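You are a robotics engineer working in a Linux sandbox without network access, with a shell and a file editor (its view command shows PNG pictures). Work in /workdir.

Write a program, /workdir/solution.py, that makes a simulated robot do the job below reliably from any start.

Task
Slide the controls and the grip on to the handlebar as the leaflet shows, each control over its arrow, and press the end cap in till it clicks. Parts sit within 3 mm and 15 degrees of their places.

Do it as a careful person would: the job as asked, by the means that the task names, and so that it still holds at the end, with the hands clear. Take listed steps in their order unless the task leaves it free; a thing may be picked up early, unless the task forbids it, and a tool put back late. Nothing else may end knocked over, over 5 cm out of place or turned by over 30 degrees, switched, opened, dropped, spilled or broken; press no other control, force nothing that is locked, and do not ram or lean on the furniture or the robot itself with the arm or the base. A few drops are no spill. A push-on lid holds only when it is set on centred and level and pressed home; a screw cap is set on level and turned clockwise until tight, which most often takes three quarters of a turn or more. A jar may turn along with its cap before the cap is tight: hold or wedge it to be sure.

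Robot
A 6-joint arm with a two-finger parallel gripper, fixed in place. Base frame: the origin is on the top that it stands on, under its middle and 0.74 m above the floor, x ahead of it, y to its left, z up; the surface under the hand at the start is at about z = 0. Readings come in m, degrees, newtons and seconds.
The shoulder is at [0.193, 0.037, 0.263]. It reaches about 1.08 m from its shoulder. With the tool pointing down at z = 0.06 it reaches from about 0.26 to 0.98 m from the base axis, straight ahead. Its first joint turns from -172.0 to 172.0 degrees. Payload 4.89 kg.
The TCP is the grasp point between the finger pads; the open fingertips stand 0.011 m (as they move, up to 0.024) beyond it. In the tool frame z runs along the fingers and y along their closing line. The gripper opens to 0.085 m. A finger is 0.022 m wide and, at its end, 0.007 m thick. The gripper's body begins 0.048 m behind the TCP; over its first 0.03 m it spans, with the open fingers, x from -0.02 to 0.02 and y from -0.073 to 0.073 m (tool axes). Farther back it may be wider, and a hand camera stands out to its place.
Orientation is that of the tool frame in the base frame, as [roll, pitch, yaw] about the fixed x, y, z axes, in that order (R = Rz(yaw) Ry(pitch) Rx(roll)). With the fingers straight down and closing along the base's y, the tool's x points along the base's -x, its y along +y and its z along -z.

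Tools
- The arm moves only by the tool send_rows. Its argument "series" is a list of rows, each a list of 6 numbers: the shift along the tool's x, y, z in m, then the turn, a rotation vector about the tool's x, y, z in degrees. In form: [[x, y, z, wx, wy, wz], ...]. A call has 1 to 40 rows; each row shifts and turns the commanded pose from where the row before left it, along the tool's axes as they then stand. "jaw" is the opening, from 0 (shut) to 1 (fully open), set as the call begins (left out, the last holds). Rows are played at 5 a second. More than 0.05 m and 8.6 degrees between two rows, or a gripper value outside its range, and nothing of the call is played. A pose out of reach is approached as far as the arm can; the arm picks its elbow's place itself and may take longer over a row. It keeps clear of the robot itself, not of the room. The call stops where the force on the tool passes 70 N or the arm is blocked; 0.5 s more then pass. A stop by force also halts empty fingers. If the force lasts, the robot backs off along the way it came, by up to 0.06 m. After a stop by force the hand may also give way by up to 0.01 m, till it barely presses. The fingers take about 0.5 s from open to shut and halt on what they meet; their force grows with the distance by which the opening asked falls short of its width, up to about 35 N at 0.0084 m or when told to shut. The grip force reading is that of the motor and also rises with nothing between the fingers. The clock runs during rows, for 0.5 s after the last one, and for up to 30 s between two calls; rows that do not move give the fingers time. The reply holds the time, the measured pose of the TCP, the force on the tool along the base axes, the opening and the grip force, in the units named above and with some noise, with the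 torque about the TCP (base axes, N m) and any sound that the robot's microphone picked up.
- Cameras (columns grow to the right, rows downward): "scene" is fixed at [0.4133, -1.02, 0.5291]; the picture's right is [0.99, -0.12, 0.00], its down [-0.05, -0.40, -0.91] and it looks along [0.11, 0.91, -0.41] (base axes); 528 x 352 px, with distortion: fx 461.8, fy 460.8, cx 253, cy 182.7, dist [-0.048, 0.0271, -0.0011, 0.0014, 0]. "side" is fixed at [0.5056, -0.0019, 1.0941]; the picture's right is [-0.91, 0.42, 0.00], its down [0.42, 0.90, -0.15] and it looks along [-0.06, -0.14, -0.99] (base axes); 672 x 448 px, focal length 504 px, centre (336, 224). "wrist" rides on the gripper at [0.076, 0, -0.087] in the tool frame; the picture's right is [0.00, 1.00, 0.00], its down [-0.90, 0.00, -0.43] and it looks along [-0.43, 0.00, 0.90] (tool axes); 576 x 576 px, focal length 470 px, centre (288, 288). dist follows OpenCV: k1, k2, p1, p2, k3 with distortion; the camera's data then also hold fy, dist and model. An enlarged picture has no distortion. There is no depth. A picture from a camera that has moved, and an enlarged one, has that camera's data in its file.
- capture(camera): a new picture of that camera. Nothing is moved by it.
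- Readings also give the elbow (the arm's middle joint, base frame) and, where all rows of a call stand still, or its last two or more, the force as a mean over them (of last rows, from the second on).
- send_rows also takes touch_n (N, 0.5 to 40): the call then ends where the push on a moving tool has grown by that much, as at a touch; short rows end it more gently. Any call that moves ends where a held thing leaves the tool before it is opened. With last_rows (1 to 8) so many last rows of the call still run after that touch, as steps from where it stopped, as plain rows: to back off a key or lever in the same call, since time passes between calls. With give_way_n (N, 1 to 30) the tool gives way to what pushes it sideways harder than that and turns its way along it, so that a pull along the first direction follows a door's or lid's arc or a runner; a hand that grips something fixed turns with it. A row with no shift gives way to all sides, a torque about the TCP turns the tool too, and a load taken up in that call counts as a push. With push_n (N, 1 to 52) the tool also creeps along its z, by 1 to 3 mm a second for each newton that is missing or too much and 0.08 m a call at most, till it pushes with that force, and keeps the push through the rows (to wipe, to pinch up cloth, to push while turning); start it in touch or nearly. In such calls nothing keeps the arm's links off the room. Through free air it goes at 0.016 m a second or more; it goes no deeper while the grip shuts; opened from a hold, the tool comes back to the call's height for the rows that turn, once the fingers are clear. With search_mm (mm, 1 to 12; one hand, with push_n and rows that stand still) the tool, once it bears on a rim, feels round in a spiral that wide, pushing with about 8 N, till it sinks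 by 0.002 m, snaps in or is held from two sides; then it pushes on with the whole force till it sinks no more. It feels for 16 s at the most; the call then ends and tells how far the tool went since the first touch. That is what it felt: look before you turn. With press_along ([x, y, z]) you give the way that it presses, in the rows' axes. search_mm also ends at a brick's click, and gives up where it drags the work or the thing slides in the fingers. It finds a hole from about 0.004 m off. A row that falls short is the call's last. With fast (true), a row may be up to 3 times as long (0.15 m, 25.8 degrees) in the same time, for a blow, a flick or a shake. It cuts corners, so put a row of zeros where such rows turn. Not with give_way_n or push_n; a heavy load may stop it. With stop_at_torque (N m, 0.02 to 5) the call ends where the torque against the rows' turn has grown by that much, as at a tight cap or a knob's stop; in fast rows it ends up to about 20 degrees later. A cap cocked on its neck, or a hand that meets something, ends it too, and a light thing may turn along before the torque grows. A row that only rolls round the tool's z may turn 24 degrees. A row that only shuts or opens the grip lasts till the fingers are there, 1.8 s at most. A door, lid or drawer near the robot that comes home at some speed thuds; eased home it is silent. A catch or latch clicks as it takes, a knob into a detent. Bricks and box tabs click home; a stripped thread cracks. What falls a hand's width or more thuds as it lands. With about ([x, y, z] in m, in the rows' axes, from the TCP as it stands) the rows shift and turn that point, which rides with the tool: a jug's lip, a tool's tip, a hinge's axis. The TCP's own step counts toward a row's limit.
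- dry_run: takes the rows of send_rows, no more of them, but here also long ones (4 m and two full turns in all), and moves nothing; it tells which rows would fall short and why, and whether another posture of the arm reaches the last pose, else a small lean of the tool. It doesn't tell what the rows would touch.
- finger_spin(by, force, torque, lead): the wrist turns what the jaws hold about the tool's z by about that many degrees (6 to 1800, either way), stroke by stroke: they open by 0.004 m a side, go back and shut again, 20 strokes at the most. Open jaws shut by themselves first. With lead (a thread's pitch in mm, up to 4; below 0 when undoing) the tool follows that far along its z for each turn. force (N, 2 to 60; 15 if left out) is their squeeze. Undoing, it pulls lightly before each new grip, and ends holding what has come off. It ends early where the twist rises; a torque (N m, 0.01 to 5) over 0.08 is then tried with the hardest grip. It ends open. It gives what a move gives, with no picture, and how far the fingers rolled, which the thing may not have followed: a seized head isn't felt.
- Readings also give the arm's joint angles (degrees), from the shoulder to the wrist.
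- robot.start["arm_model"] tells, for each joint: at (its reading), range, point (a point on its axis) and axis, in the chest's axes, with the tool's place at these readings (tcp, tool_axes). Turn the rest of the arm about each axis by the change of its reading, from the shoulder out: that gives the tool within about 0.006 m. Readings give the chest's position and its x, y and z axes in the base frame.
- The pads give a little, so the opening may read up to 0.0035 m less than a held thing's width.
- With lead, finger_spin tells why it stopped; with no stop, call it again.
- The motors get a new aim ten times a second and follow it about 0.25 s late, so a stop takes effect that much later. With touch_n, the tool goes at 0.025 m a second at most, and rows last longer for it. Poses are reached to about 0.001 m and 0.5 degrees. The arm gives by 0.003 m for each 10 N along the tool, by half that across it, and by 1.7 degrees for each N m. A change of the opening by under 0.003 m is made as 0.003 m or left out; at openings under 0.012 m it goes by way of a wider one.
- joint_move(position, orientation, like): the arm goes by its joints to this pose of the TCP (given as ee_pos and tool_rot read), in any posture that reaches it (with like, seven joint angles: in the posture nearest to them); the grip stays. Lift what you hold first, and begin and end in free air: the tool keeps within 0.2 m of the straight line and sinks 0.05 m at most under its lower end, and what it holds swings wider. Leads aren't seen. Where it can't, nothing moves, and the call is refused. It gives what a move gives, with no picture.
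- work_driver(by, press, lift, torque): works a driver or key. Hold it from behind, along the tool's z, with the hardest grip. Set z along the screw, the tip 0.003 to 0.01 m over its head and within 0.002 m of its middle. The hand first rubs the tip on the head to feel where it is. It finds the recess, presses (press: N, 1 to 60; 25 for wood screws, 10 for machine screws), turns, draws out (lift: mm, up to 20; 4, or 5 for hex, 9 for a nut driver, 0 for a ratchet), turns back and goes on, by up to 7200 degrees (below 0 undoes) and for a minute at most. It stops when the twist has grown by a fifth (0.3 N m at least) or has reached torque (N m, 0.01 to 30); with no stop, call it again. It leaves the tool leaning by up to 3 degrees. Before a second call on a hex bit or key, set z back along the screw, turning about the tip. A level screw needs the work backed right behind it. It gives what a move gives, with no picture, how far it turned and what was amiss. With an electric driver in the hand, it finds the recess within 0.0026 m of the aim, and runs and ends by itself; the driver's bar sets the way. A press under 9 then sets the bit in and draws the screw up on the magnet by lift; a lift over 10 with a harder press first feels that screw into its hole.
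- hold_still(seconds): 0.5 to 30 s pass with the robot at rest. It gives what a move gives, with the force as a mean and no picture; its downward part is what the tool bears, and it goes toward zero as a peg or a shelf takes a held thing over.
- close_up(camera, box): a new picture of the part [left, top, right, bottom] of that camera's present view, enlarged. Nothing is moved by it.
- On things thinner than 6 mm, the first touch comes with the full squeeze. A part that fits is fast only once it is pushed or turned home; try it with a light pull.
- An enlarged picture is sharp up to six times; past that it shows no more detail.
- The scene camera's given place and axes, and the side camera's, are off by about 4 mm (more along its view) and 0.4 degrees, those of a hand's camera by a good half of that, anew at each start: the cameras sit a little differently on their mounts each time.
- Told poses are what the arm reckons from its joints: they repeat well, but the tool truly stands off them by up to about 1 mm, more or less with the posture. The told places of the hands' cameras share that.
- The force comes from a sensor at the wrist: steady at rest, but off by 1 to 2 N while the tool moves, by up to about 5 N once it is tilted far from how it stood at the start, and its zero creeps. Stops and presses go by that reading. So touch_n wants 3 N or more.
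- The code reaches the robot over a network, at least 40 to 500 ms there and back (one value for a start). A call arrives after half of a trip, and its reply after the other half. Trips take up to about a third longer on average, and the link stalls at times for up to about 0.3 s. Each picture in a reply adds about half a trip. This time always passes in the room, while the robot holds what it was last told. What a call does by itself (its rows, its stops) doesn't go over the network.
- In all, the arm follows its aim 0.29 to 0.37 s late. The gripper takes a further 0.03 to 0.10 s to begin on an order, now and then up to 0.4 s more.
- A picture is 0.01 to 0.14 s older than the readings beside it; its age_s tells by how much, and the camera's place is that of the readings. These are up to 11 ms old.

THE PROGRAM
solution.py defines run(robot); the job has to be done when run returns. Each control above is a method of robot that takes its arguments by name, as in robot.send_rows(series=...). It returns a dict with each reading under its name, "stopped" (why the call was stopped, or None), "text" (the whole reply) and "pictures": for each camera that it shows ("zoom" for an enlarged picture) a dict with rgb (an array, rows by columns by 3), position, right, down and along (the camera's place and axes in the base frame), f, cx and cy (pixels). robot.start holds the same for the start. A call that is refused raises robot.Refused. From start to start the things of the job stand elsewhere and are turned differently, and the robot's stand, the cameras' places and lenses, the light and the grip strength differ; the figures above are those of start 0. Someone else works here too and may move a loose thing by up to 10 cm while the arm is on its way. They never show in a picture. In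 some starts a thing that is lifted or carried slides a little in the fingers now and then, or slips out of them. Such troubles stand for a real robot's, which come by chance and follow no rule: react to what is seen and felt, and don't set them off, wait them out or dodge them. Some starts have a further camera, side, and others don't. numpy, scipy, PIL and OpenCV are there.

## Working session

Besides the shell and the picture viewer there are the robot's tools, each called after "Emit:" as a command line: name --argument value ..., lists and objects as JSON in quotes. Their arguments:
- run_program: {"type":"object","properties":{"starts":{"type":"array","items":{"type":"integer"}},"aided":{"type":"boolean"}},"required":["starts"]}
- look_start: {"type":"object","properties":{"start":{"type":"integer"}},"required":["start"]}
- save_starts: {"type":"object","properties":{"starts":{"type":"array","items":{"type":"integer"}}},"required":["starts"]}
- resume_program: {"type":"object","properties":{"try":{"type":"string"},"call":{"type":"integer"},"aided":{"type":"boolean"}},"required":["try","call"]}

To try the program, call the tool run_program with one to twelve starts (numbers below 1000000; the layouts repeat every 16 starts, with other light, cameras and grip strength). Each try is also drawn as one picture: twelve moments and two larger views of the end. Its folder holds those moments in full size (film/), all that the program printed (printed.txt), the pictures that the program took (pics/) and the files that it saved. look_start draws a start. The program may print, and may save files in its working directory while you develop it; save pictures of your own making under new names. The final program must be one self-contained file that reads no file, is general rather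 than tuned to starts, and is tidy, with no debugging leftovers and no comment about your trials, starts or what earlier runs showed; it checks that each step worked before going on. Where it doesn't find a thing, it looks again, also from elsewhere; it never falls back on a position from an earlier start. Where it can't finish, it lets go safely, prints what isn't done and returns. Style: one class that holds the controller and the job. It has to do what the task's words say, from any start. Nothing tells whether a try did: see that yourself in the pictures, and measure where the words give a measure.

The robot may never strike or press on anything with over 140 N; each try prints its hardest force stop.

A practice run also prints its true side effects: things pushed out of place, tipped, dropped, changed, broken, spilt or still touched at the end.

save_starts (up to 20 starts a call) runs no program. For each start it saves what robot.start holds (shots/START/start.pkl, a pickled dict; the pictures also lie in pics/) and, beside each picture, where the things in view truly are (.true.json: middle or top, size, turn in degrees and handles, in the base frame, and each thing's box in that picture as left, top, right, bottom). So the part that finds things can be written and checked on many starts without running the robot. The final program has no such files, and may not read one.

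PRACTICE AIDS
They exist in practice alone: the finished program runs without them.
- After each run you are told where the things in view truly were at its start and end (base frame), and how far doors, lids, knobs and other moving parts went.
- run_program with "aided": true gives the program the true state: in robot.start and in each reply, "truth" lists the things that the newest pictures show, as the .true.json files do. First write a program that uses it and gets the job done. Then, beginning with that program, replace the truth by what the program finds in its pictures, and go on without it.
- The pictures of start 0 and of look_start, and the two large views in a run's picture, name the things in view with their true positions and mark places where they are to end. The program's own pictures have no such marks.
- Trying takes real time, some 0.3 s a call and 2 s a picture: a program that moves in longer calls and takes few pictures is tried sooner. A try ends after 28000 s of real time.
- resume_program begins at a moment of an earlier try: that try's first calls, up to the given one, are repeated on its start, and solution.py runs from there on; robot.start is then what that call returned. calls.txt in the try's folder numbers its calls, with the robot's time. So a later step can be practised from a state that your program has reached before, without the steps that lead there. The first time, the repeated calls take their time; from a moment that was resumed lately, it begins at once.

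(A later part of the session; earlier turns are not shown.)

```bash
cd /workdir && cat dev/build.sh && wc -l src/* dev/debug.py && cat src/a_geom.py src/c_arm.py
```

```text
#!/bin/bash
cd /workdir; cat src/[a-y]_*.py > solution.py; [ "$1" != final ] && cat dev/debug.py $1 >> solution.py; python3 -c "import ast;ast.parse(open('/workdir/solution.py').read())"; wc -l solution.py
  188 src/a_geom.py
  238 src/b_vision.py
  197 src/c_arm.py
  331 src/d_job.py
  580 src/e_job.py
  101 dev/debug.py
 1635 total
"""Fit the handlebar kit: display, bell, brake lever, throttle, collar, grip and end cap.

Poses are 4x4 matrices in metres; shapes are written in millimetres.  A part's frame has its
origin in the middle of its bore's lower end, z along the bore and x towards its body.  The
stand's frame lies on the table under the bar, with x along the THROTTLE arrow.
"""
import collections
import functools
import heapq
import itertools
from types import SimpleNamespace

import cv2
import numpy as np
from numpy.linalg import inv, norm
from scipy.spatial import ConvexHull, cKDTree
from scipy.spatial.transform import Rotation

MM = 0.001
UP = np.array([0.0, 0.0, 1.0])


# ------------------------------------------------------------------------------------ poses

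def frame(origin=(0, 0, 0), axes=np.eye(3)):
    pose = np.eye(4)
    pose[:3, :3], pose[:3, 3] = axes, origin
    return pose


def turn(x=0.0, y=0.0, z=0.0):
    """The pose turned by this rotation vector, in degrees."""
    return frame(axes=cv2.Rodrigues(np.radians([x, y, z], dtype=float))[0])


def twist(step):
    """The pose of a shift (m) and a rotation vector (degrees), as in a row."""
    return frame(step[:3]) @ turn(*step[3:6])


def step_between(start, end):
    """The shift and the rotation vector from one pose to another, in the first one's axes."""
    change = inv(start) @ end
    return np.r_[change[:3, 3], Rotation.from_matrix(change[:3, :3]).as_rotvec(degrees=True)]


def apply(pose, points):
    return np.asarray(points) @ pose[:3, :3].T + pose[:3, 3]


def raised(pose, height):
    return frame(height * UP) @ pose


def heading(vector):
    return np.degrees(np.arctan2(vector[1], vector[0]))


def angle(a, b):
    return np.degrees(np.arccos(np.clip(np.dot(a, b) / (norm(a) * norm(b)), -1, 1)))


def swing(a, b):
    """The shortest turn that takes direction a to direction b."""
    axis = np.cross(a, b)
    return turn(*angle(a, b) * (axis / norm(axis) if norm(axis) > 1e-9 else np.array([0, 1, 0])))


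def hand_axes(azimuth, lean):
    """A hand with its camera towards the azimuth and its body leaning away from that side."""
    return turn(z=azimuth) @ turn(x=180) @ turn(y=lean)


# ----------------------------------------------------------------------------------- shapes

PLAIN, BLACK, YELLOW, BROWN, RED, BLUE, GREEN, GREY = range(8)


def block(x, y, z, colour, bevel=0.0):
    """A box with rounded edges, as a list of one convex piece."""
    ball = np.array([d for d in itertools.product((-1, 0, 1), repeat=3) if any(d)], float)
    ball *= bevel / norm(ball, axis=1, keepdims=True)
    core = itertools.product(*[(low + bevel, high - bevel) for low, high in (x, y, z)])
    return [(np.concatenate([corner + ball for corner in core]), colour)]


def circle(radius, z, count=32):
    around = np.linspace(0, 2 * np.pi, count + 1)
    return np.c_[radius * np.cos(around), radius * np.sin(around), np.full(count + 1, z)]


def lathe(profile, colour, place=np.eye(4)):
    """A convex body of revolution from (radius, height) pairs."""
    return [(apply(place, np.concatenate([circle(r, z) for r, z in profile])), colour)]


def tube(inner, outer, height, colour, bevel=0.0):
    wall = [(inner, 0), (inner, height), (outer, bevel), (outer, height - bevel), (outer - bevel, 0),
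            (outer - bevel, height)]
    rims = np.array([circle(r, z) for r, z in wall])
    return [(rims[:, k:k + 2].reshape(-1, 3), colour) for k in range(rims.shape[1] - 1)]


def strip(path, half_x, half_y, colour):
    """A bent bar along (x, z) points."""
    cuts = [[(x + a, b, z) for a in (-half_x, half_x) for b in (-half_y, half_y)] for x, z in path]
    return [(np.array(low + high, float), colour) for low, high in zip(cuts, cuts[1:])]


def solid(*groups, spacing=2.5):
    """Join convex pieces into a shape with corners for drawing and skin points for touching."""
    corners, colours, skin = [], [], []
    for points, colour in itertools.chain(*groups):
        points = np.unique(np.round(points, 3), axis=0)
        hull = ConvexHull(points)
        corners.append(points[hull.vertices] * MM)
        colours.append(colour)
        for a, b, c in points[hull.simplices]:
            n = int(max(norm(b - a), norm(c - a), norm(c - b)) / spacing) + 1
            i, j = np.triu_indices(n + 1)
            skin.append(a + np.outer(i / n, b - a) + np.outer(1 - j / n, c - a))
    skin = np.concatenate(skin)
    skin = skin[np.unique(np.round(skin / spacing), axis=0, return_index=True)[1]] * MM
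    ends = np.cumsum([0] + [len(c) for c in corners])
    coloured = np.concatenate([c for c, colour in zip(corners, colours) if colour != GREY] or corners)
    return SimpleNamespace(
        corners=np.concatenate(corners), spans=list(zip(ends, ends[1:])), colours=colours,
        centres=np.array([c.mean(0) for c in corners]), skin=skin,
        middle=(coloured.min(0) + coloured.max(0)) / 2, radius=norm(np.ptp(coloured, axis=0)) / 2)


def squashed(shape, share):
    """The shape as it looks when it is pressed to this share of its width along y."""
    return SimpleNamespace(**{**vars(shape), "corners": shape.corners * (1, share, 1)})


def clamp(height):
    """The clamp ring that three of the controls share, with its screw lug."""
    return tube(11.4, 15.4, height, BLACK) + block((-21.3, -14), (-4.85, 4.85), (0.9, height - 0.9), BLACK, 1)


def arrow(azimuth, colour):
    """One quarter of the stand's label: an arrow and the dark border beyond it."""
    z = (22, 22.1)
    flat = [(x, y, level) for x, y in ((25.4, -15.2), (25.4, 15.2), (46.75, 0)) for level in z]
    pieces = [(np.array(flat), colour)] + block((70.4, 72), (-72, 72), z, BLACK) + block((72, 73), (-73, 73), z, GREY)
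    return [(apply(turn(z=azimuth), points), shade) for points, shade in pieces]


BLADE = [(49, 20), (55, 30), (56.5, 40), (55.3, 50), (53.3, 60), (52, 78), (53, 90), (55.5, 100), (63, 122), (64, 129)]
SHAPES = {
    "display": solid(clamp(20), block((14.2, 25), (-15.5, 15.5), (0, 19.7), BLACK, 1.5),
                     block((22.7, 35.8), (-20.85, 20.85), (0, 34), BLACK, 2.8)),
    "bell": solid(clamp(14), block((14.5, 32), (-6.8, 6.8), (0, 9.4), BLACK, 1.5),
                  lathe([(11.3, 0), (11.3, 9)], BLACK, frame((39.9, 0, 0))),
                  lathe([(16.75, 9.1), (16.75, 11), (13.9, 20.5), (2, 25.2)], YELLOW, frame((39.9, 0, 0)))),
    "lever": solid(clamp(20), block((14.5, 55.4), (-7.55, 7.55), (0, 19.8), BLACK, 1.5),
                   lathe([(4.7, 7), (4.7, 19.6)], YELLOW, frame((27.9, 0, 10.4)) @ turn(x=-90)),
                   strip(BLADE, 4.6, 5.5, GREY)),
    "throttle": solid(tube(11.4, 19.35, 22, BLACK), block((18, 33), (-5.8, 5.8), (0, 20.2), BLACK, 1.5),
                      block((31.2, 49.7), (-10.8, 10.8), (0, 20.5), BLUE, 3.6)),
    "collar": solid(tube(11.4, 17.4, 10, RED, 0.7)),
    "grip": solid(lathe([(16.3, 0), (16.3, 5)], BROWN), lathe([(15.6, 5), (15.6, 84)], BROWN),
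                  lathe([(16.3, 84), (16.3, 90)], BROWN),
                  lathe([(11.4, -0.02), (11.4, 0)], BLACK), lathe([(11.4, 90), (11.4, 90.02)], BLACK)),
    "cap": solid(lathe([(7, 0), (8.3, 3), (8.3, 14)], RED), lathe([(15.95, 14), (15.95, 21.8), (14, 24)], RED)),
}
ARROWS = {BLUE: 0, BLACK: 90, YELLOW: 180, GREEN: 270}
BAR = solid(lathe([(21, 22), (21, 49)], GREY), lathe([(11.1, 49), (11.1, 226)], GREY))
LABEL = solid(*[arrow(azimuth, colour) for colour, azimuth in ARROWS.items()], spacing=50)
BORE = solid(lathe([(8.9, 225.95), (8.9, 226)], BLACK))
LABEL_TOP = 22 * MM
BAR_TOP = 226 * MM
ROUND = ("collar", "grip", "cap")
MARK = {"display": BLACK, "bell": YELLOW, "lever": BLACK, "throttle": BLUE,
        "collar": RED, "grip": BROWN, "cap": RED}
# The ways a part can lie, each as the direction of its own frame that is then on top.
RESTS = {
    "display": [(0, 0, 1), (-1, 0, 0), (0, 1, 0), (0, -1, 0), (-0.4, 0, -1), (1, 0, -0.5)],
    "bell": [(0, 0, 1), (0.2, 0, -1), (0, 1, 0), (0, -1, 0)],
    "lever": [(0, 0, 1), (0, 1, 0.1), (0, -1, 0.1)],
    "throttle": [(0, 0, 1), (0.2, 1, 0), (0.2, -1, 0)],
    "collar": [(0, 0, 1), (1, 0, 0)],
    "grip": [(0, 0, 1), (1, 0, 0)],
    "cap": [(0, 0, 1), (0, 0, -1), (1, 0, 0), (1, 0, 0.69)],
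}
# Ways to set down a part that is too far over to be stood up in one move.
HALFWAY = {"display": [(-1, 0, 0)], "bell": [(1, 0, 0.4)], "cap": [(1, 0, 0)]}


# ----------------------------------------------------------------------------- arm and hand

SHOULDER = np.array([0.06, 0.0, 0.263])
UPPER_ARM, FOREARM, WRIST_SIDE, WRIST_LINK, HAND_LENGTH = 0.425, 0.392, 0.134, 0.1, 0.242
JOINT_RANGE = np.array([[-167, 167], [-92, 109], [14, 158], [-63, 270], [12, 168], [-171, 171]])
OPEN = 0.085
CAMERA_SLANT = 25.5


def arm_at(joints):
    """The tool's pose at these joint angles, and balls (x, y, z, radius) that cover the arm."""
    swivel, lift, bend, pitch, side, roll = np.radians(joints)
    out = np.array([np.cos(swivel), np.sin(swivel), 0])
    left = np.array([-out[1], out[0], 0])
    elbow = SHOULDER + UPPER_ARM * (np.sin(lift) * out + np.cos(lift) * UP)
    forward = np.sin(lift + bend) * out + np.cos(lift + bend) * UP
    wrist = elbow + FOREARM * forward
    slope = lift + bend - pitch
    link = np.cos(slope) * out - np.sin(slope) * UP
    normal = np.sin(slope) * out + np.cos(slope) * UP
    z = np.cos(side) * left - np.sin(side) * normal
    across = np.sin(side) * left + np.cos(side) * normal
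    x = -np.cos(roll) * link + np.sin(roll) * across
    y = np.cos(roll) * across + np.sin(roll) * link
    knee = wrist + WRIST_SIDE * left
    palm = knee + WRIST_LINK * link
    limbs = [(elbow + 0.138 * left, (SHOULDER + elbow) / 2 + 0.138 * left, 0.058, 4),
             (elbow, wrist + 0.02 * forward, 0.059, 10), (wrist, knee, 0.062, 4),
             (knee - 0.02 * link, palm - 0.02 * z, 0.058, 4), (palm, palm + 0.11 * z, 0.048, 5)]
    balls = np.concatenate([np.linspace([*a, r], [*b, r], n) for a, b, r, n in limbs])
    return frame(palm + HAND_LENGTH * z, np.c_[x, y, z]), balls


def joints_for(tool):
    """The joint angles, elbow up, that put the tool at this pose; None if it is out of reach."""
    x, z = tool[:3, 0], tool[:3, 2]
    palm = tool[:3, 3] - HAND_LENGTH * z - SHOULDER
    if norm(palm[:2]) < 0.2:
        return None
    swivel = np.arctan2(palm[1], palm[0]) - np.arcsin(WRIST_SIDE / norm(palm[:2]))
    out = np.array([np.cos(swivel), np.sin(swivel), 0])
    left = np.array([-out[1], out[0], 0])
    side = np.arccos(np.clip(z @ left, -1, 1))
    slope = np.arctan2(-z @ out, -z[2])
    link = np.cos(slope) * out - np.sin(slope) * UP
    roll = np.arctan2(-x @ np.cross(z, link), -x @ link)
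    wrist = palm - WRIST_LINK * link
    cosine = ((wrist @ out) ** 2 + wrist[2] ** 2 - UPPER_ARM ** 2 - FOREARM ** 2) / (2 * UPPER_ARM * FOREARM)
    if abs(cosine) >= 1:
        return None
    bend = np.arccos(cosine)
    lift = np.arctan2(wrist @ out, wrist[2]) - np.arctan2(FOREARM * np.sin(bend), UPPER_ARM + FOREARM * cosine)
    joints = np.degrees([swivel, lift, bend, lift + bend - slope, side, roll])
    return joints if np.all((joints > JOINT_RANGE[:, 0]) & (joints < JOINT_RANGE[:, 1])) else None


def fingertip(opening):
    """How far the fingertips stand beyond the TCP."""
    return (24 - 0.925 * (57.15 - np.sqrt(57.15 ** 2 - (opening / MM / 2 - 5) ** 2))) * MM


@functools.lru_cache(maxsize=None)
def hand_at(opening):
    """Boxes that cover the hand, points on them, and the fingers alone as points and as a shape."""
    gap, tip = opening / MM / 2, fingertip(opening) / MM
    finger = np.array([[(-11, 11), (gap, gap + 7), (tip - 37.5, tip)],
                       [(-10, 10), (gap + 7, gap + 14), (tip - 37.5, tip - 7)],
                       [(-15, 15), (gap + 2, gap + 26), (tip - 55, tip - 37.5)]])
    mirrored = finger.copy()
    mirrored[:, 1] = -finger[:, 1, ::-1]
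    knuckle = 63 + gap / 4
    boxes = np.concatenate([finger, mirrored, [
        [(-20, 20), (-knuckle, knuckle), (-95, tip - 70)], [(-20, 20), (-gap - 34, gap + 34), (-60, tip - 55)],
        [(-38, 38), (-38, 38), (-130, -88)], [(-56, -30), (-19, 19), (-120, -80)],
        [(35, 65), (-8, 8), (-125, -98)], [(62, 90), (-16, 16), (-115, -80)], [(62, 100), (-16, 16), (-115, -92)]]])

    def edges(chosen, count):
        corners = np.array([list(itertools.product(*box)) for box in chosen]) * MM
        pairs = [(i, i | bit) for i in range(8) for bit in (1, 2, 4) if not i & bit]
        return np.concatenate([np.linspace(corners[:, i], corners[:, j], count).reshape(-1, 3) for i, j in pairs])

    tips = np.unique(edges(boxes[[0, 1, 3, 4]], 5), axis=0)
    tips = tips[tips[:, 2] > (tip - 20) * MM]
    return SimpleNamespace(
        boxes=boxes * MM, tips=tips, points=np.r_[tips, np.unique(edges(boxes, 3), axis=0)],
        shape=solid(*[block(*box, GREY) for box in boxes[:8]], spacing=200))


def box_gaps(points, boxes):
    """Each point's distance from the nearest of the boxes, below zero inside one."""
    beyond = np.maximum(boxes[:, :, 0] - points[:, None], points[:, None] - boxes[:, :, 1])
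    outside = np.sqrt(np.sum(np.maximum(beyond, 0) ** 2, axis=2))
    return np.min(outside + np.minimum(beyond.max(axis=2), 0), axis=1)


# Table, board, back wall and side wall in the kit's frame; the stand's plate in its own; the
# leaflet leaning behind the board; the robot's pedestal and mast in the base frame.
BENCH = np.array([[(-2, 2), (-2, 2), (-1, 0)], [(-0.3115, 0.3115), (-0.1315, 0.1115), (-1, 0.009)],
                  [(-2, 2), (0.33, 1), (0, 2)], [(0.6, 1), (-2, 2), (0, 2)], [(-1, -0.55), (-0.02, 1), (0, 0.13)]])
PLATE = np.array([[(-0.074, 0.074), (-0.074, 0.074), (-1, LABEL_TOP)]])
LEAFLET = np.array([[(-0.55, -0.027), (0, 0.4), (-0.1, 0.335)]])
LEAFLET_POSE = frame((0, 0.128, 0)) @ turn(x=-34)
PEDESTAL = np.array([[(-0.12, 0.154), (-0.219, 0.125), (0.06, 0.103)], [(-0.115, 0.115), (-0.115, 0.115), (0, 0.06)],
                     [(-0.109, -0.059), (-0.198, -0.148), (0, 2)], [(-0.03, 0.15), (-0.09, 0.09), (0, 0.34)]])


# ----------------------------------------------------------------------------------- grasps

def pinch(centre, closing, width, *contact):
    """Two opposite places on a part: their middle, the closing line, and where the pads bear (mm)."""
    line = np.concatenate([np.linspace(a, b, 21) for a, b in zip(contact[::2], contact[1::2])])
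    return SimpleNamespace(centre=np.array(centre) * MM, closing=np.array(closing, float),
                           width=width * MM, contact=line * MM)


def round_pinches(width, low, high, centre, azimuths=(0,)):
    return [pinch((0, 0, centre), turn(z=a)[:3, 1], width, (0, 0, low), (0, 0, high)) for a in azimuths]


def lengthwise(low, high, half_width, bottom, top):
    x, z = (low + high) / 2, (bottom + top) / 2
    return [pinch((x, 0, z), (1, 0, 0), high - low, (x, 0, bottom), (x, 0, top), (x, -half_width, z), (x, half_width, z))]


def endwise(radius, height):
    z = height / 2
    return [pinch((0, 0, z), (0, 0, 1), height, (0, -radius, z), (0, radius, z), (-radius, 0, z), (radius, 0, z))]


ASKEW = (0, -20, 20, -38, 38)
PINCHES = {
    "display": [pinch((29.2, 0, 21), (0, 1, 0), 41.8, (26, 0, 3), (26, 0, 31), (32.5, 0, 3), (32.5, 0, 31))]
    + round_pinches(30.8, 0, 20, 10) + lengthwise(-21.3, 36.3, 4, 2, 18) + endwise(15, 20),
    "bell": round_pinches(30.8, 0, 14, 7, ASKEW) + lengthwise(-21.3, 56.6, 4, 2, 12) + endwise(15, 14)
    + [pinch((39.9, 0, 10), (0, 1, 0), 33.5, (39.9, 0, 7), (39.9, 0, 13))],
    "lever": round_pinches(30.8, 0, 20, 10, ASKEW) + lengthwise(-21.3, 55.4, 4, 2, 18) + endwise(15, 20)
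    + [pinch((53, 0, 70), (1, 0, 0.04), 10.4, (53, -5, 58), (53, 5, 82))],
    "throttle": round_pinches(38.7, 0, 22, 11, ASKEW) + lengthwise(-19.35, 49.7, 7, 3, 18) + endwise(19, 22),
    "collar": round_pinches(34.8, 0, 10, 5) + endwise(17, 10),
    "grip": round_pinches(32.6, 0, 90, 76) + round_pinches(32, 0, 90, 45),
    "cap": round_pinches(32, 14, 22, 20) + round_pinches(16.6, 3, 14, 7),
}


@functools.lru_cache(maxsize=None)
def grasps(name):
    """(pinch, the tool's pose in the part's frame) for the ways in which the hand fits round a part."""
    found = []
    for where in PINCHES[name]:
        y = where.closing / norm(where.closing)
        x = np.cross(y, -UP) / norm(y[:2]) if y[2] < 1 else np.array([1.0, 0, 0])
        hand = hand_at(round(where.width + 0.003, 4))
        for side, lean in itertools.product((0, 180), np.arange(-180, 180, 7.5)):
            if side and name in ROUND:
                continue
            tool = frame(where.centre, np.c_[x, y, np.cross(x, y)]) @ turn(z=side) @ turn(y=lean)
            tool = tool @ frame((0, 0, 0.0095 - fingertip(where.width)))
            if abs(lean) < 70 and y[2] < 1:
                lowest = 0.015 if name == "cap" else 0.002
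                tool = raised(tool, max(0, lowest - apply(tool, hand.tips)[:, 2].min()))
            if box_gaps(apply(inv(tool), SHAPES[name].skin), hand.boxes).min() > 0.7 * MM:
                found.append((where, tool))
    return found


def bearing(where, tool):
    """How long a stretch of the part (mm) the pads bear on, with the tool at this pose on it."""
    x, _, z = apply(inv(tool), where.contact).T
    covered = where.contact[(np.abs(x) < 0.0105) & (z < fingertip(where.width) - 0.5 * MM) & (z > -0.014)]
    return norm(np.ptp(covered, axis=0)) / MM if len(covered) else 0.0


def off_axis(where):
    """What it costs to hold a part by these places rather than close to its bore."""
    return 0.3 * (norm(where.centre[:2]) / MM + max(0, where.width / MM - 45))


def fit_for_bar(name, where, grasp):
    """Whether a grasp keeps the camera on top and in sight of the end that goes on to the bar."""
    if name == "grip":
        return grasp[2, 2] < -0.96 and where.centre[2] > 0.06
    return grasp[2, 2] < -0.3 and grasp[2, 0] > -0.01 and where.width < 0.045 and where.closing[2] < 1


def twins(name, pose):
    """The poses that can't be told from this one."""
    if name not in ROUND:
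        return [pose]
    up = pose[2, :3]
    if norm(up[:2]) > 0.05:
        pose = pose @ turn(z=heading(up))
    ends = [pose]
    if name != "cap":
        ends.append(pose @ frame(2 * SHAPES[name].middle * UP) @ turn(y=180))
    return [end @ turn(z=yaw) for end in ends for yaw in range(0, 360, 30)]
```

```bash
cd /workdir && cat src/d_job.py
```

```text
# -------------------------------------------------------------------------------------- job

ORDER = ("display", "bell", "lever", "throttle", "collar", "grip", "cap")
# Each part's place on the bar: the height of its lower end, and the arrow that it points along.
SEATS = {"display": (49, 270), "bell": (69, 180), "lever": (83, 90), "throttle": (103, 0),
         "collar": (125, 0), "grip": (135, 0), "cap": (212, 0)}
RING_HEIGHTS = {"display": 20, "bell": 14, "lever": 20, "throttle": 22, "collar": 10, "grip": 90, "cap": 24}
STILL = [0.0] * 6
SURE = 0.6
HEADROOM = 0.15
GRIP_JAW = 0.028


class HandlebarFitter:
    """Finds the kit with the cameras and fits its parts one by one.

    A step that doesn't work out raises RuntimeError; the part is then put down and looked for anew.
    """

    def __init__(self, robot):
        self.robot = robot
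        self.read(robot.start)
        self.asked = self.tool
        camera = robot.start["pictures"]["wrist"]
        self.lens = inv(self.tool) @ make_view(camera).pose
        self.focal, self.pixels = camera["f"], camera["rgb"].shape[0]
        self.lens_fix, self.skew = np.eye(4), np.eye(4)
        self.white = None
        self.jaw = OPEN
        self.kit = self.stand = None
        self.loose, self.fitted, self.merits = {}, {}, {}
        self.held = None
        self.survey_count = 0
        self.clicked = False
        self.setbacks = collections.Counter()

    # ---- moving

    def read(self, reply):
        self.reply = reply
        self.tool = frame(reply["ee_pos"], Rotation.from_euler("xyz", reply["tool_rot"], degrees=True).as_matrix())
        self.joints = np.array(reply["joint angles"])[[0, 1, 3, 4, 5, 6]]

    def send(self, rows, **options):
        """Play rows, keeping track of the pose asked for; gives why they were stopped, if they were."""
        for first in range(0, len(rows), 40):
            series = [[float(v) for v in row] for row in rows[first:first + 40]]
            self.read(self.robot.send_rows(series=series, **options))
            self.clicked |= "cap" in self.fitted and "click" in str(self.reply.get("heard"))
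            if self.reply["stopped"] or "push_n" in options:
                self.asked = self.tool
                return self.reply["stopped"]
            self.asked = functools.reduce(np.matmul, map(twist, series), self.asked)
        return None

    def follow(self, poses, **options):
        return self.send([step_between(a, b) for a, b in zip([self.asked, *poses], poses)], **options)

    def slide(self, goal, stride=0.02, **options):
        """Go straight to a pose; gives why the move was stopped, if it was."""
        change = step_between(self.asked, goal)
        count = int(max(norm(change[:3]) / stride, norm(change[3:]) / 6)) + 1
        return self.follow([self.asked @ twist(change * (k + 1) / count) for k in range(count)], **options)

    def feel(self):
        """The force on the tool at rest."""
        self.send([STILL] * 3)
        return np.array(self.reply.get("mean force", self.reply["contact_force"]))

    def set_jaw(self, opening):
        self.jaw = min(opening, OPEN)
        self.send([STILL] * 4, jaw=self.jaw / OPEN)

    def travel(self, goal):
        """Go to a pose by a way that keeps clear of everything known."""
        way = self.route(self.joints, joints_for(goal))
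        if way is None:
            raise RuntimeError("there is no free way for the arm")
        rows, last = [], self.asked
        for start, end in zip(way, way[1:]):
            for count in itertools.count(1):
                poses = [arm_at(joints)[0] for joints in np.linspace(start, end, count + 1)[1:]]
                steps = np.array([step_between(a, b) for a, b in zip([last] + poses, poses)])
                if norm(steps[:, :3], axis=1).max() < 0.045 and norm(steps[:, 3:], axis=1).max() < 8.4:
                    break
            rows += [*steps, STILL]
            last = poses[-1]
        stopped = self.send(rows)
        left = step_between(self.asked, self.tool)
        self.asked = self.asked @ twist(left * (1 if norm(left[:3]) > 0.002 else 0.3))
        if stopped or norm(step_between(self.tool, goal)[:3]) > 0.006:
            raise RuntimeError(f"the arm didn't arrive ({stopped})")

    # ---- keeping clear

    def things(self, without=None, close=None, room=0.0):
        """Points on the bar and the parts, with the room to leave round each.

        The part named by without is left out, or else taken at the pose close, with that room.
        """
        sets = [(apply(self.stand, BAR.skin), 0)]
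        sets += [(apply(pose, SHAPES[n].skin), 0) for n, pose in self.fitted.items() if n != without]
        sets += [(apply(pose, SHAPES[n].skin), 0.004) for n, pose in self.loose.items() if n != without]
        if close is not None:
            sets.append((apply(close, SHAPES[without].skin), room))
        points = np.concatenate([skin for skin, _ in sets])
        return SimpleNamespace(points=points, tree=cKDTree(points),
                               room=np.concatenate([np.full(len(skin), room) for skin, room in sets]))

    def floor(self, points, spread=0.0):
        """The height of the table, the board or the stand's plate under the points."""
        level = np.zeros(np.shape(points)[:-1])
        for pose, box in ((self.kit, BENCH[1]), (self.stand, PLATE[0])):
            local = apply(inv(pose), points)[..., :2]
            level = np.where(np.all((local > box[:2, 0] - spread) & (local < box[:2, 1] + spread), axis=-1),
                             box[2, 1], level)
        return level

    def room_gaps(self, points):
        return np.min([box_gaps(apply(inv(pose), points), boxes) for pose, boxes in (
            (self.kit, BENCH), (self.stand, PLATE), (self.kit @ LEAFLET_POSE, LEAFLET), (np.eye(4), PEDESTAL))], axis=0)

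    def clearance(self, joints, opening, things, load=None):
        """The least gap between the arm, the hand or its load and anything else."""
        if joints is None:
            return -1.0
        tool, balls = arm_at(joints)
        hand = hand_at(round(opening, 3))
        local = apply(inv(tool), things.points)
        near = np.all((local > (-0.08, -0.1, -0.15)) & (local < (0.125, 0.1, 0.05)), axis=1)
        gaps = [0.025, self.room_gaps(apply(tool, hand.points)).min(),
                np.min(self.room_gaps(balls[:, :3]) - balls[:, 3]),
                np.min(things.tree.query(balls[:, :3], distance_upper_bound=0.1)[0] - balls[:, 3]),
                np.min(box_gaps(local[near], hand.boxes) - things.room[near], initial=1),
                np.min(box_gaps(apply(inv(tool), balls[:13, :3]), hand.boxes) - balls[:13, 3])]
        if load is not None:
            carried = apply(tool, load)
            gaps += [self.room_gaps(carried).min(), things.tree.query(carried, distance_upper_bound=0.03)[0].min()]
        return min(gaps)

    def free_line(self, start, end, opening, things, margin=1.2 * MM, load=None):
        """Whether the hand can go straight from one pose to another."""
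        change = step_between(start, end)
        return all(self.clearance(joints_for(start @ twist(change * k)), opening, things, load) > margin
                   for k in np.linspace(0, 1, int(norm(change[:3]) / 0.012) + 2))

    def load(self):
        return apply(self.held.pose, SHAPES[self.held.name].skin[::6]) if self.held else None

    def route(self, start, goal):
        """Joint angles to pass through.  Where it can, the way keeps above anything that stands on the bench."""
        if goal is None:
            return None
        things, load = self.things(), self.load()
        opening = self.held.width if self.held else self.jaw
        points = np.concatenate([hand_at(round(opening, 3)).tips] + [load] * (load is not None))

        def gap(joints):
            inside = np.all((joints > JOINT_RANGE[:, 0] - 3) & (joints < JOINT_RANGE[:, 1] + 3))
            return self.clearance(joints if inside else None, opening, things, load)

        def lowest(joints):
            tool = arm_at(joints)[0]
            return tool[:2, 3], apply(tool, points)[:, 2].min()

        ends = [(joints, gap(joints) - MM, *lowest(joints)) for joints in (start, goal)]

        def samples(a, b):
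            return np.linspace(a, b, int(np.max(np.abs(np.subtract(b, a)) * (1, 1, 1, 0.4, 0.4, 0.2)) / 1.2) + 2)

        @functools.lru_cache(maxsize=None)
        def high(a, b):
            return all(height > min(HEADROOM, *(low - 0.008 + 2 * max(0, norm(place - spot) - 0.025)
                                                for _, _, spot, low in ends))
                       for place, height in map(lowest, samples(a, b)))

        @functools.lru_cache(maxsize=None)
        def free(a, b, margin):
            return all(gap(joints) > min(margin, *(least + 0.001 * np.abs(joints - end).max() for end, least, _, _ in ends))
                       for joints in samples(a, b)[::-1])

        lifts = [np.array([0, -a, b, b - a, 0, 0]) for a, b in (
            (0, 0), (3, -4), (8, 0), (6, -9), (16, 0), (10, -14), (26, 0), (20, -25), (36, 0), (30, 25), (45, 10))]
        ways = [[start, start + a, goal + b, goal] for a, b in itertools.product(lifts, repeat=2)]
        ways.sort(key=lambda way: np.abs(np.diff(way, axis=0) * (1, 1, 1, 0.6, 0.6, 0.6)).max(axis=1).sum())
        middle = (start + goal) / 2
        chance = np.random.default_rng(0)
        ways += [[start, start + lifts[k % 5], middle + chance.normal((0, -25, 0, -25, 0, 0), (15, 15, 20, 25, 20, 40)),
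                  goal + lifts[k // 5 % 5], goal] for k in range(50)]
        ways = [[tuple(joints) for k, joints in enumerate(way) if k == 0 or np.any(joints != way[k - 1])] for way in ways]
        for (keep_high, margin), way in itertools.product(((True, 0.018), (True, 0.009), (False, 0.012)), ways):
            legs = list(zip(way, way[1:]))
            if (not keep_high or all(high(*leg) for leg in legs)) and all(free(*leg, margin) for leg in legs):
                return way
        return None

    # ---- looking

    def aim(self, point, distance, azimuth, slant):
        """The tool's pose that looks at a point from this azimuth, slant degrees off the vertical."""
        camera = hand_axes(azimuth, CAMERA_SLANT - slant) @ self.lens
        camera[:3, 3] = point - distance * camera[:3, 2]
        return camera @ inv(self.lens)

    def look_from(self, point, distance, slant, avoid=(), prefer=None, without=None):
        """Bring the camera to a free place with a free view of the point; gives the azimuth taken."""
        things, others = self.things(), self.things(without)
        options = []
        for azimuth, (further, steeper) in itertools.product(range(0, 360, 15), ((0, 0), (0.05, 0.15), (0.12, 0.4))):
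            tool = self.aim(point, distance + further, azimuth, slant * (1 - steeper))
            joints = joints_for(tool)
            if joints is None:
                continue
            sight = np.linspace(point, (tool @ self.lens)[:3, 3], 24)[4:]
            cost = np.abs((joints - self.joints) * (1, 1, 1, 0.6, 0.6, 0.5)).max() + 900 * further
            cost += 8000 * max(0, 0.03 - others.tree.query(sight)[0].min()) + 200 * (self.room_gaps(sight).min() < 0.005)
            cost += sum(3 * max(0, 85 - abs((azimuth - used + 180) % 360 - 180)) for used in avoid)
            if prefer is not None:
                cost += 3 * abs((azimuth - prefer + 180) % 360 - 180)
            options.append((cost, azimuth, tool, joints))
        for _, azimuth, tool, joints in sorted(options, key=lambda option: option[0]):
            if self.clearance(joints, OPEN, things) > 0.02 and self.route(self.joints, joints):
                self.travel(tool)
                if self.jaw < OPEN and not self.held:
                    self.set_jaw(OPEN)
                return azimuth
        raise RuntimeError("the camera can't get a view")

    def picture(self, point=None, size=None):
        """A view by the hand's camera, enlarged to this size round a point if one is given."""
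        if point is None:
            picture, distance = self.robot.capture(camera="wrist")["pictures"]["wrist"], self.tool[2, 3] + 0.1
        else:
            local = apply(inv(self.tool @ self.lens), point)
            distance = local[2]
            half = int(np.clip(self.focal * size / distance / 2, self.pixels / 12, self.pixels / 2))
            u, v = np.clip(self.pixels / 2 + self.focal * local[:2] / distance, half, self.pixels - half).astype(int)
            box = [int(edge) for edge in (u - half, v - half, u + half, v + half)]
            picture = self.robot.close_up(camera="wrist", box=box)["pictures"]["zoom"]
        view = make_view(picture, self.white, distance)
        view.pose = self.skew @ view.pose @ self.lens_fix
        view.tool = view.pose @ inv(self.lens)
        fingers = hand_at(round(float(self.reply["opening"]), 3)).shape
        view.fingers = view.hidden = grown(draw(fingers, view.tool, view)[0], 0.004 * view.f)
        return view

    def mask(self, view, *without):
        """Mark what the fingers, the stand and all parts but these cover in a view."""
        view.hidden = view.fingers.copy()
        others = [(SHAPES[n], pose) for n, pose in {**self.loose, **self.fitted}.items() if n not in without]
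        for shape, pose in [(BAR, self.stand)] + [(LABEL, self.stand)] * bool(without) + others:
            if apply(inv(view.pose) @ pose, shape.corners)[:, 2].min() > 0.01:
                view.hidden |= grown(draw(shape, pose, view)[0], 0.006 * view.f)
        return view

    def mask_stack(self, view, name):
        """For a part on the bar, mark what stands in front of it and the colours of what lies behind it."""
        top = SEATS[name][0] + RING_HEIGHTS[name]
        above = solid(lathe([(11.1, min(top + 8, 225)), (11.1, 226)], GREY), spacing=200)
        view.hidden = view.fingers | grown(draw(above, self.stand, view)[0] * (name not in ("grip", "cap")), 2)
        view.behind = draw(LABEL, self.stand, view)[0]
        for other, pose in {**self.loose, **self.fitted}.items():
            if other != name and apply(inv(view.pose) @ pose, SHAPES[other].corners)[:, 2].min() > 0.01:
                canvas = draw(SHAPES[other], pose, view)[0]
                in_front = (canvas == GREY) | (canvas > 0) & (other in self.fitted and SEATS[other][0] >= top)
                view.hidden |= grown(in_front, 0.004 * view.f)
                view.behind = np.where(canvas > 0, canvas, view.behind)
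        view.behind = cv2.dilate(view.behind * (view.behind != GREY), np.ones((7, 7), np.uint8))
        return view

    # ---- finding the stand

    def glimpses(self):
        """Views in which the stand may show, the cheapest first."""
        for picture in self.robot.start["pictures"].values():
            yield make_view(picture, distance=1.0)
        for camera, picture in self.robot.start["pictures"].items():
            if camera != "wrist":
                height, width = picture["rgb"].shape[:2]
                white = np.percentile(picture["rgb"].reshape(-1, 3), 80, axis=0)
                tiles = sorted(itertools.product((-1.5, -0.5, 0.5, 1.5), repeat=2), key=norm)
                for x, y in [(0, 0)] + tiles:
                    box = [int(size * (0.5 + 0.21 * at + 0.17 * side))
                           for side in (-1, 1) for size, at in ((width, x), (height, y))]
                    yield make_view(self.robot.close_up(camera=camera, box=box)["pictures"]["zoom"], white, 1.0)
        outward = self.tool[:3, 3] * (1, 1, 0) / norm(self.tool[:2, 3])
        self.slide(raised(self.tool, 0.5 - self.tool[2, 3]), 0.03)
        for azimuth in range(-150, 151, 50):
            self.slide(frame(0.42 * outward + 0.5 * UP) @ hand_axes(heading(outward) + 160 + azimuth, 0), 0.03)
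            yield self.picture()

    def split_lens(self, views, tools):
        """The told places of camera and tool differ by the mount and by a fixed shift; take the shift out."""
        axes = np.concatenate([np.c_[tool[:3, :3], np.eye(3)] for tool in tools] + [0.15 * np.eye(6)[3:]])
        gaps = np.concatenate([(view.pose - tool)[:3, 3] for view, tool in zip(views, tools)] + [np.zeros(3)])
        mount, shift = np.linalg.lstsq(axes, gaps, rcond=None)[0].reshape(2, 3)
        self.lens[:3, 3], self.skew = mount, frame(-shift)
        for view in views:
            view.pose = self.skew @ view.pose

    def find_stand(self):
        """Find the stand, then fit its label from several sides; that also trues the hand's camera."""
        for view in self.glimpses():
            merit, self.stand = find_label(view)
            if merit > 0.6:
                break
        else:
            raise RuntimeError("the stand isn't to be seen")
        self.kit = self.stand
        label = apply(self.stand, (0, 0, LABEL_TOP))
        self.look_from(label + self.stand[:3, :3] @ (0.05, 0.05, 0), 0.5, 0)
        view = self.picture()
        merit, stand = find_label(view)
        if merit < 0.55:
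            raise RuntimeError("the stand isn't where it seemed to be")
        self.kit = self.stand = refine(LABEL, stand, [self.mask(view)], (5, 5, 0.1, 0.1, 0.1, 5), (8, 5, 3, 2))[0]
        blank = apply(self.stand, [(x, y, LABEL_TOP) for x in (-0.05, 0.05) for y in (-0.05, 0.05)])
        self.white = np.median(sample(view.raw, project(view, blank)[0]), axis=0)
        views, tools, used = [], [], []
        for slant in (8, 35, 35, 8):
            used.append(self.look_from(apply(self.stand, (0, 0, LABEL_TOP)), 0.33, slant, used))
            views.append(self.mask(self.picture(apply(self.stand, (0, 0, LABEL_TOP)), 0.22)))
            tools.append(self.tool)
        self.split_lens(views, tools)
        stand, share, self.lens_fix = refine(LABEL, self.stand, views, (5, 5, 0.2, 0.03, 0.03, 5), lens=True)
        if share < 0.5:
            raise RuntimeError("the stand's label can't be made out")
        self.lens = self.lens @ self.lens_fix
        self.kit = self.stand = frame(stand[:3, 3] * (1, 1, 0)) @ turn(z=heading(stand[:3, 0]))
```

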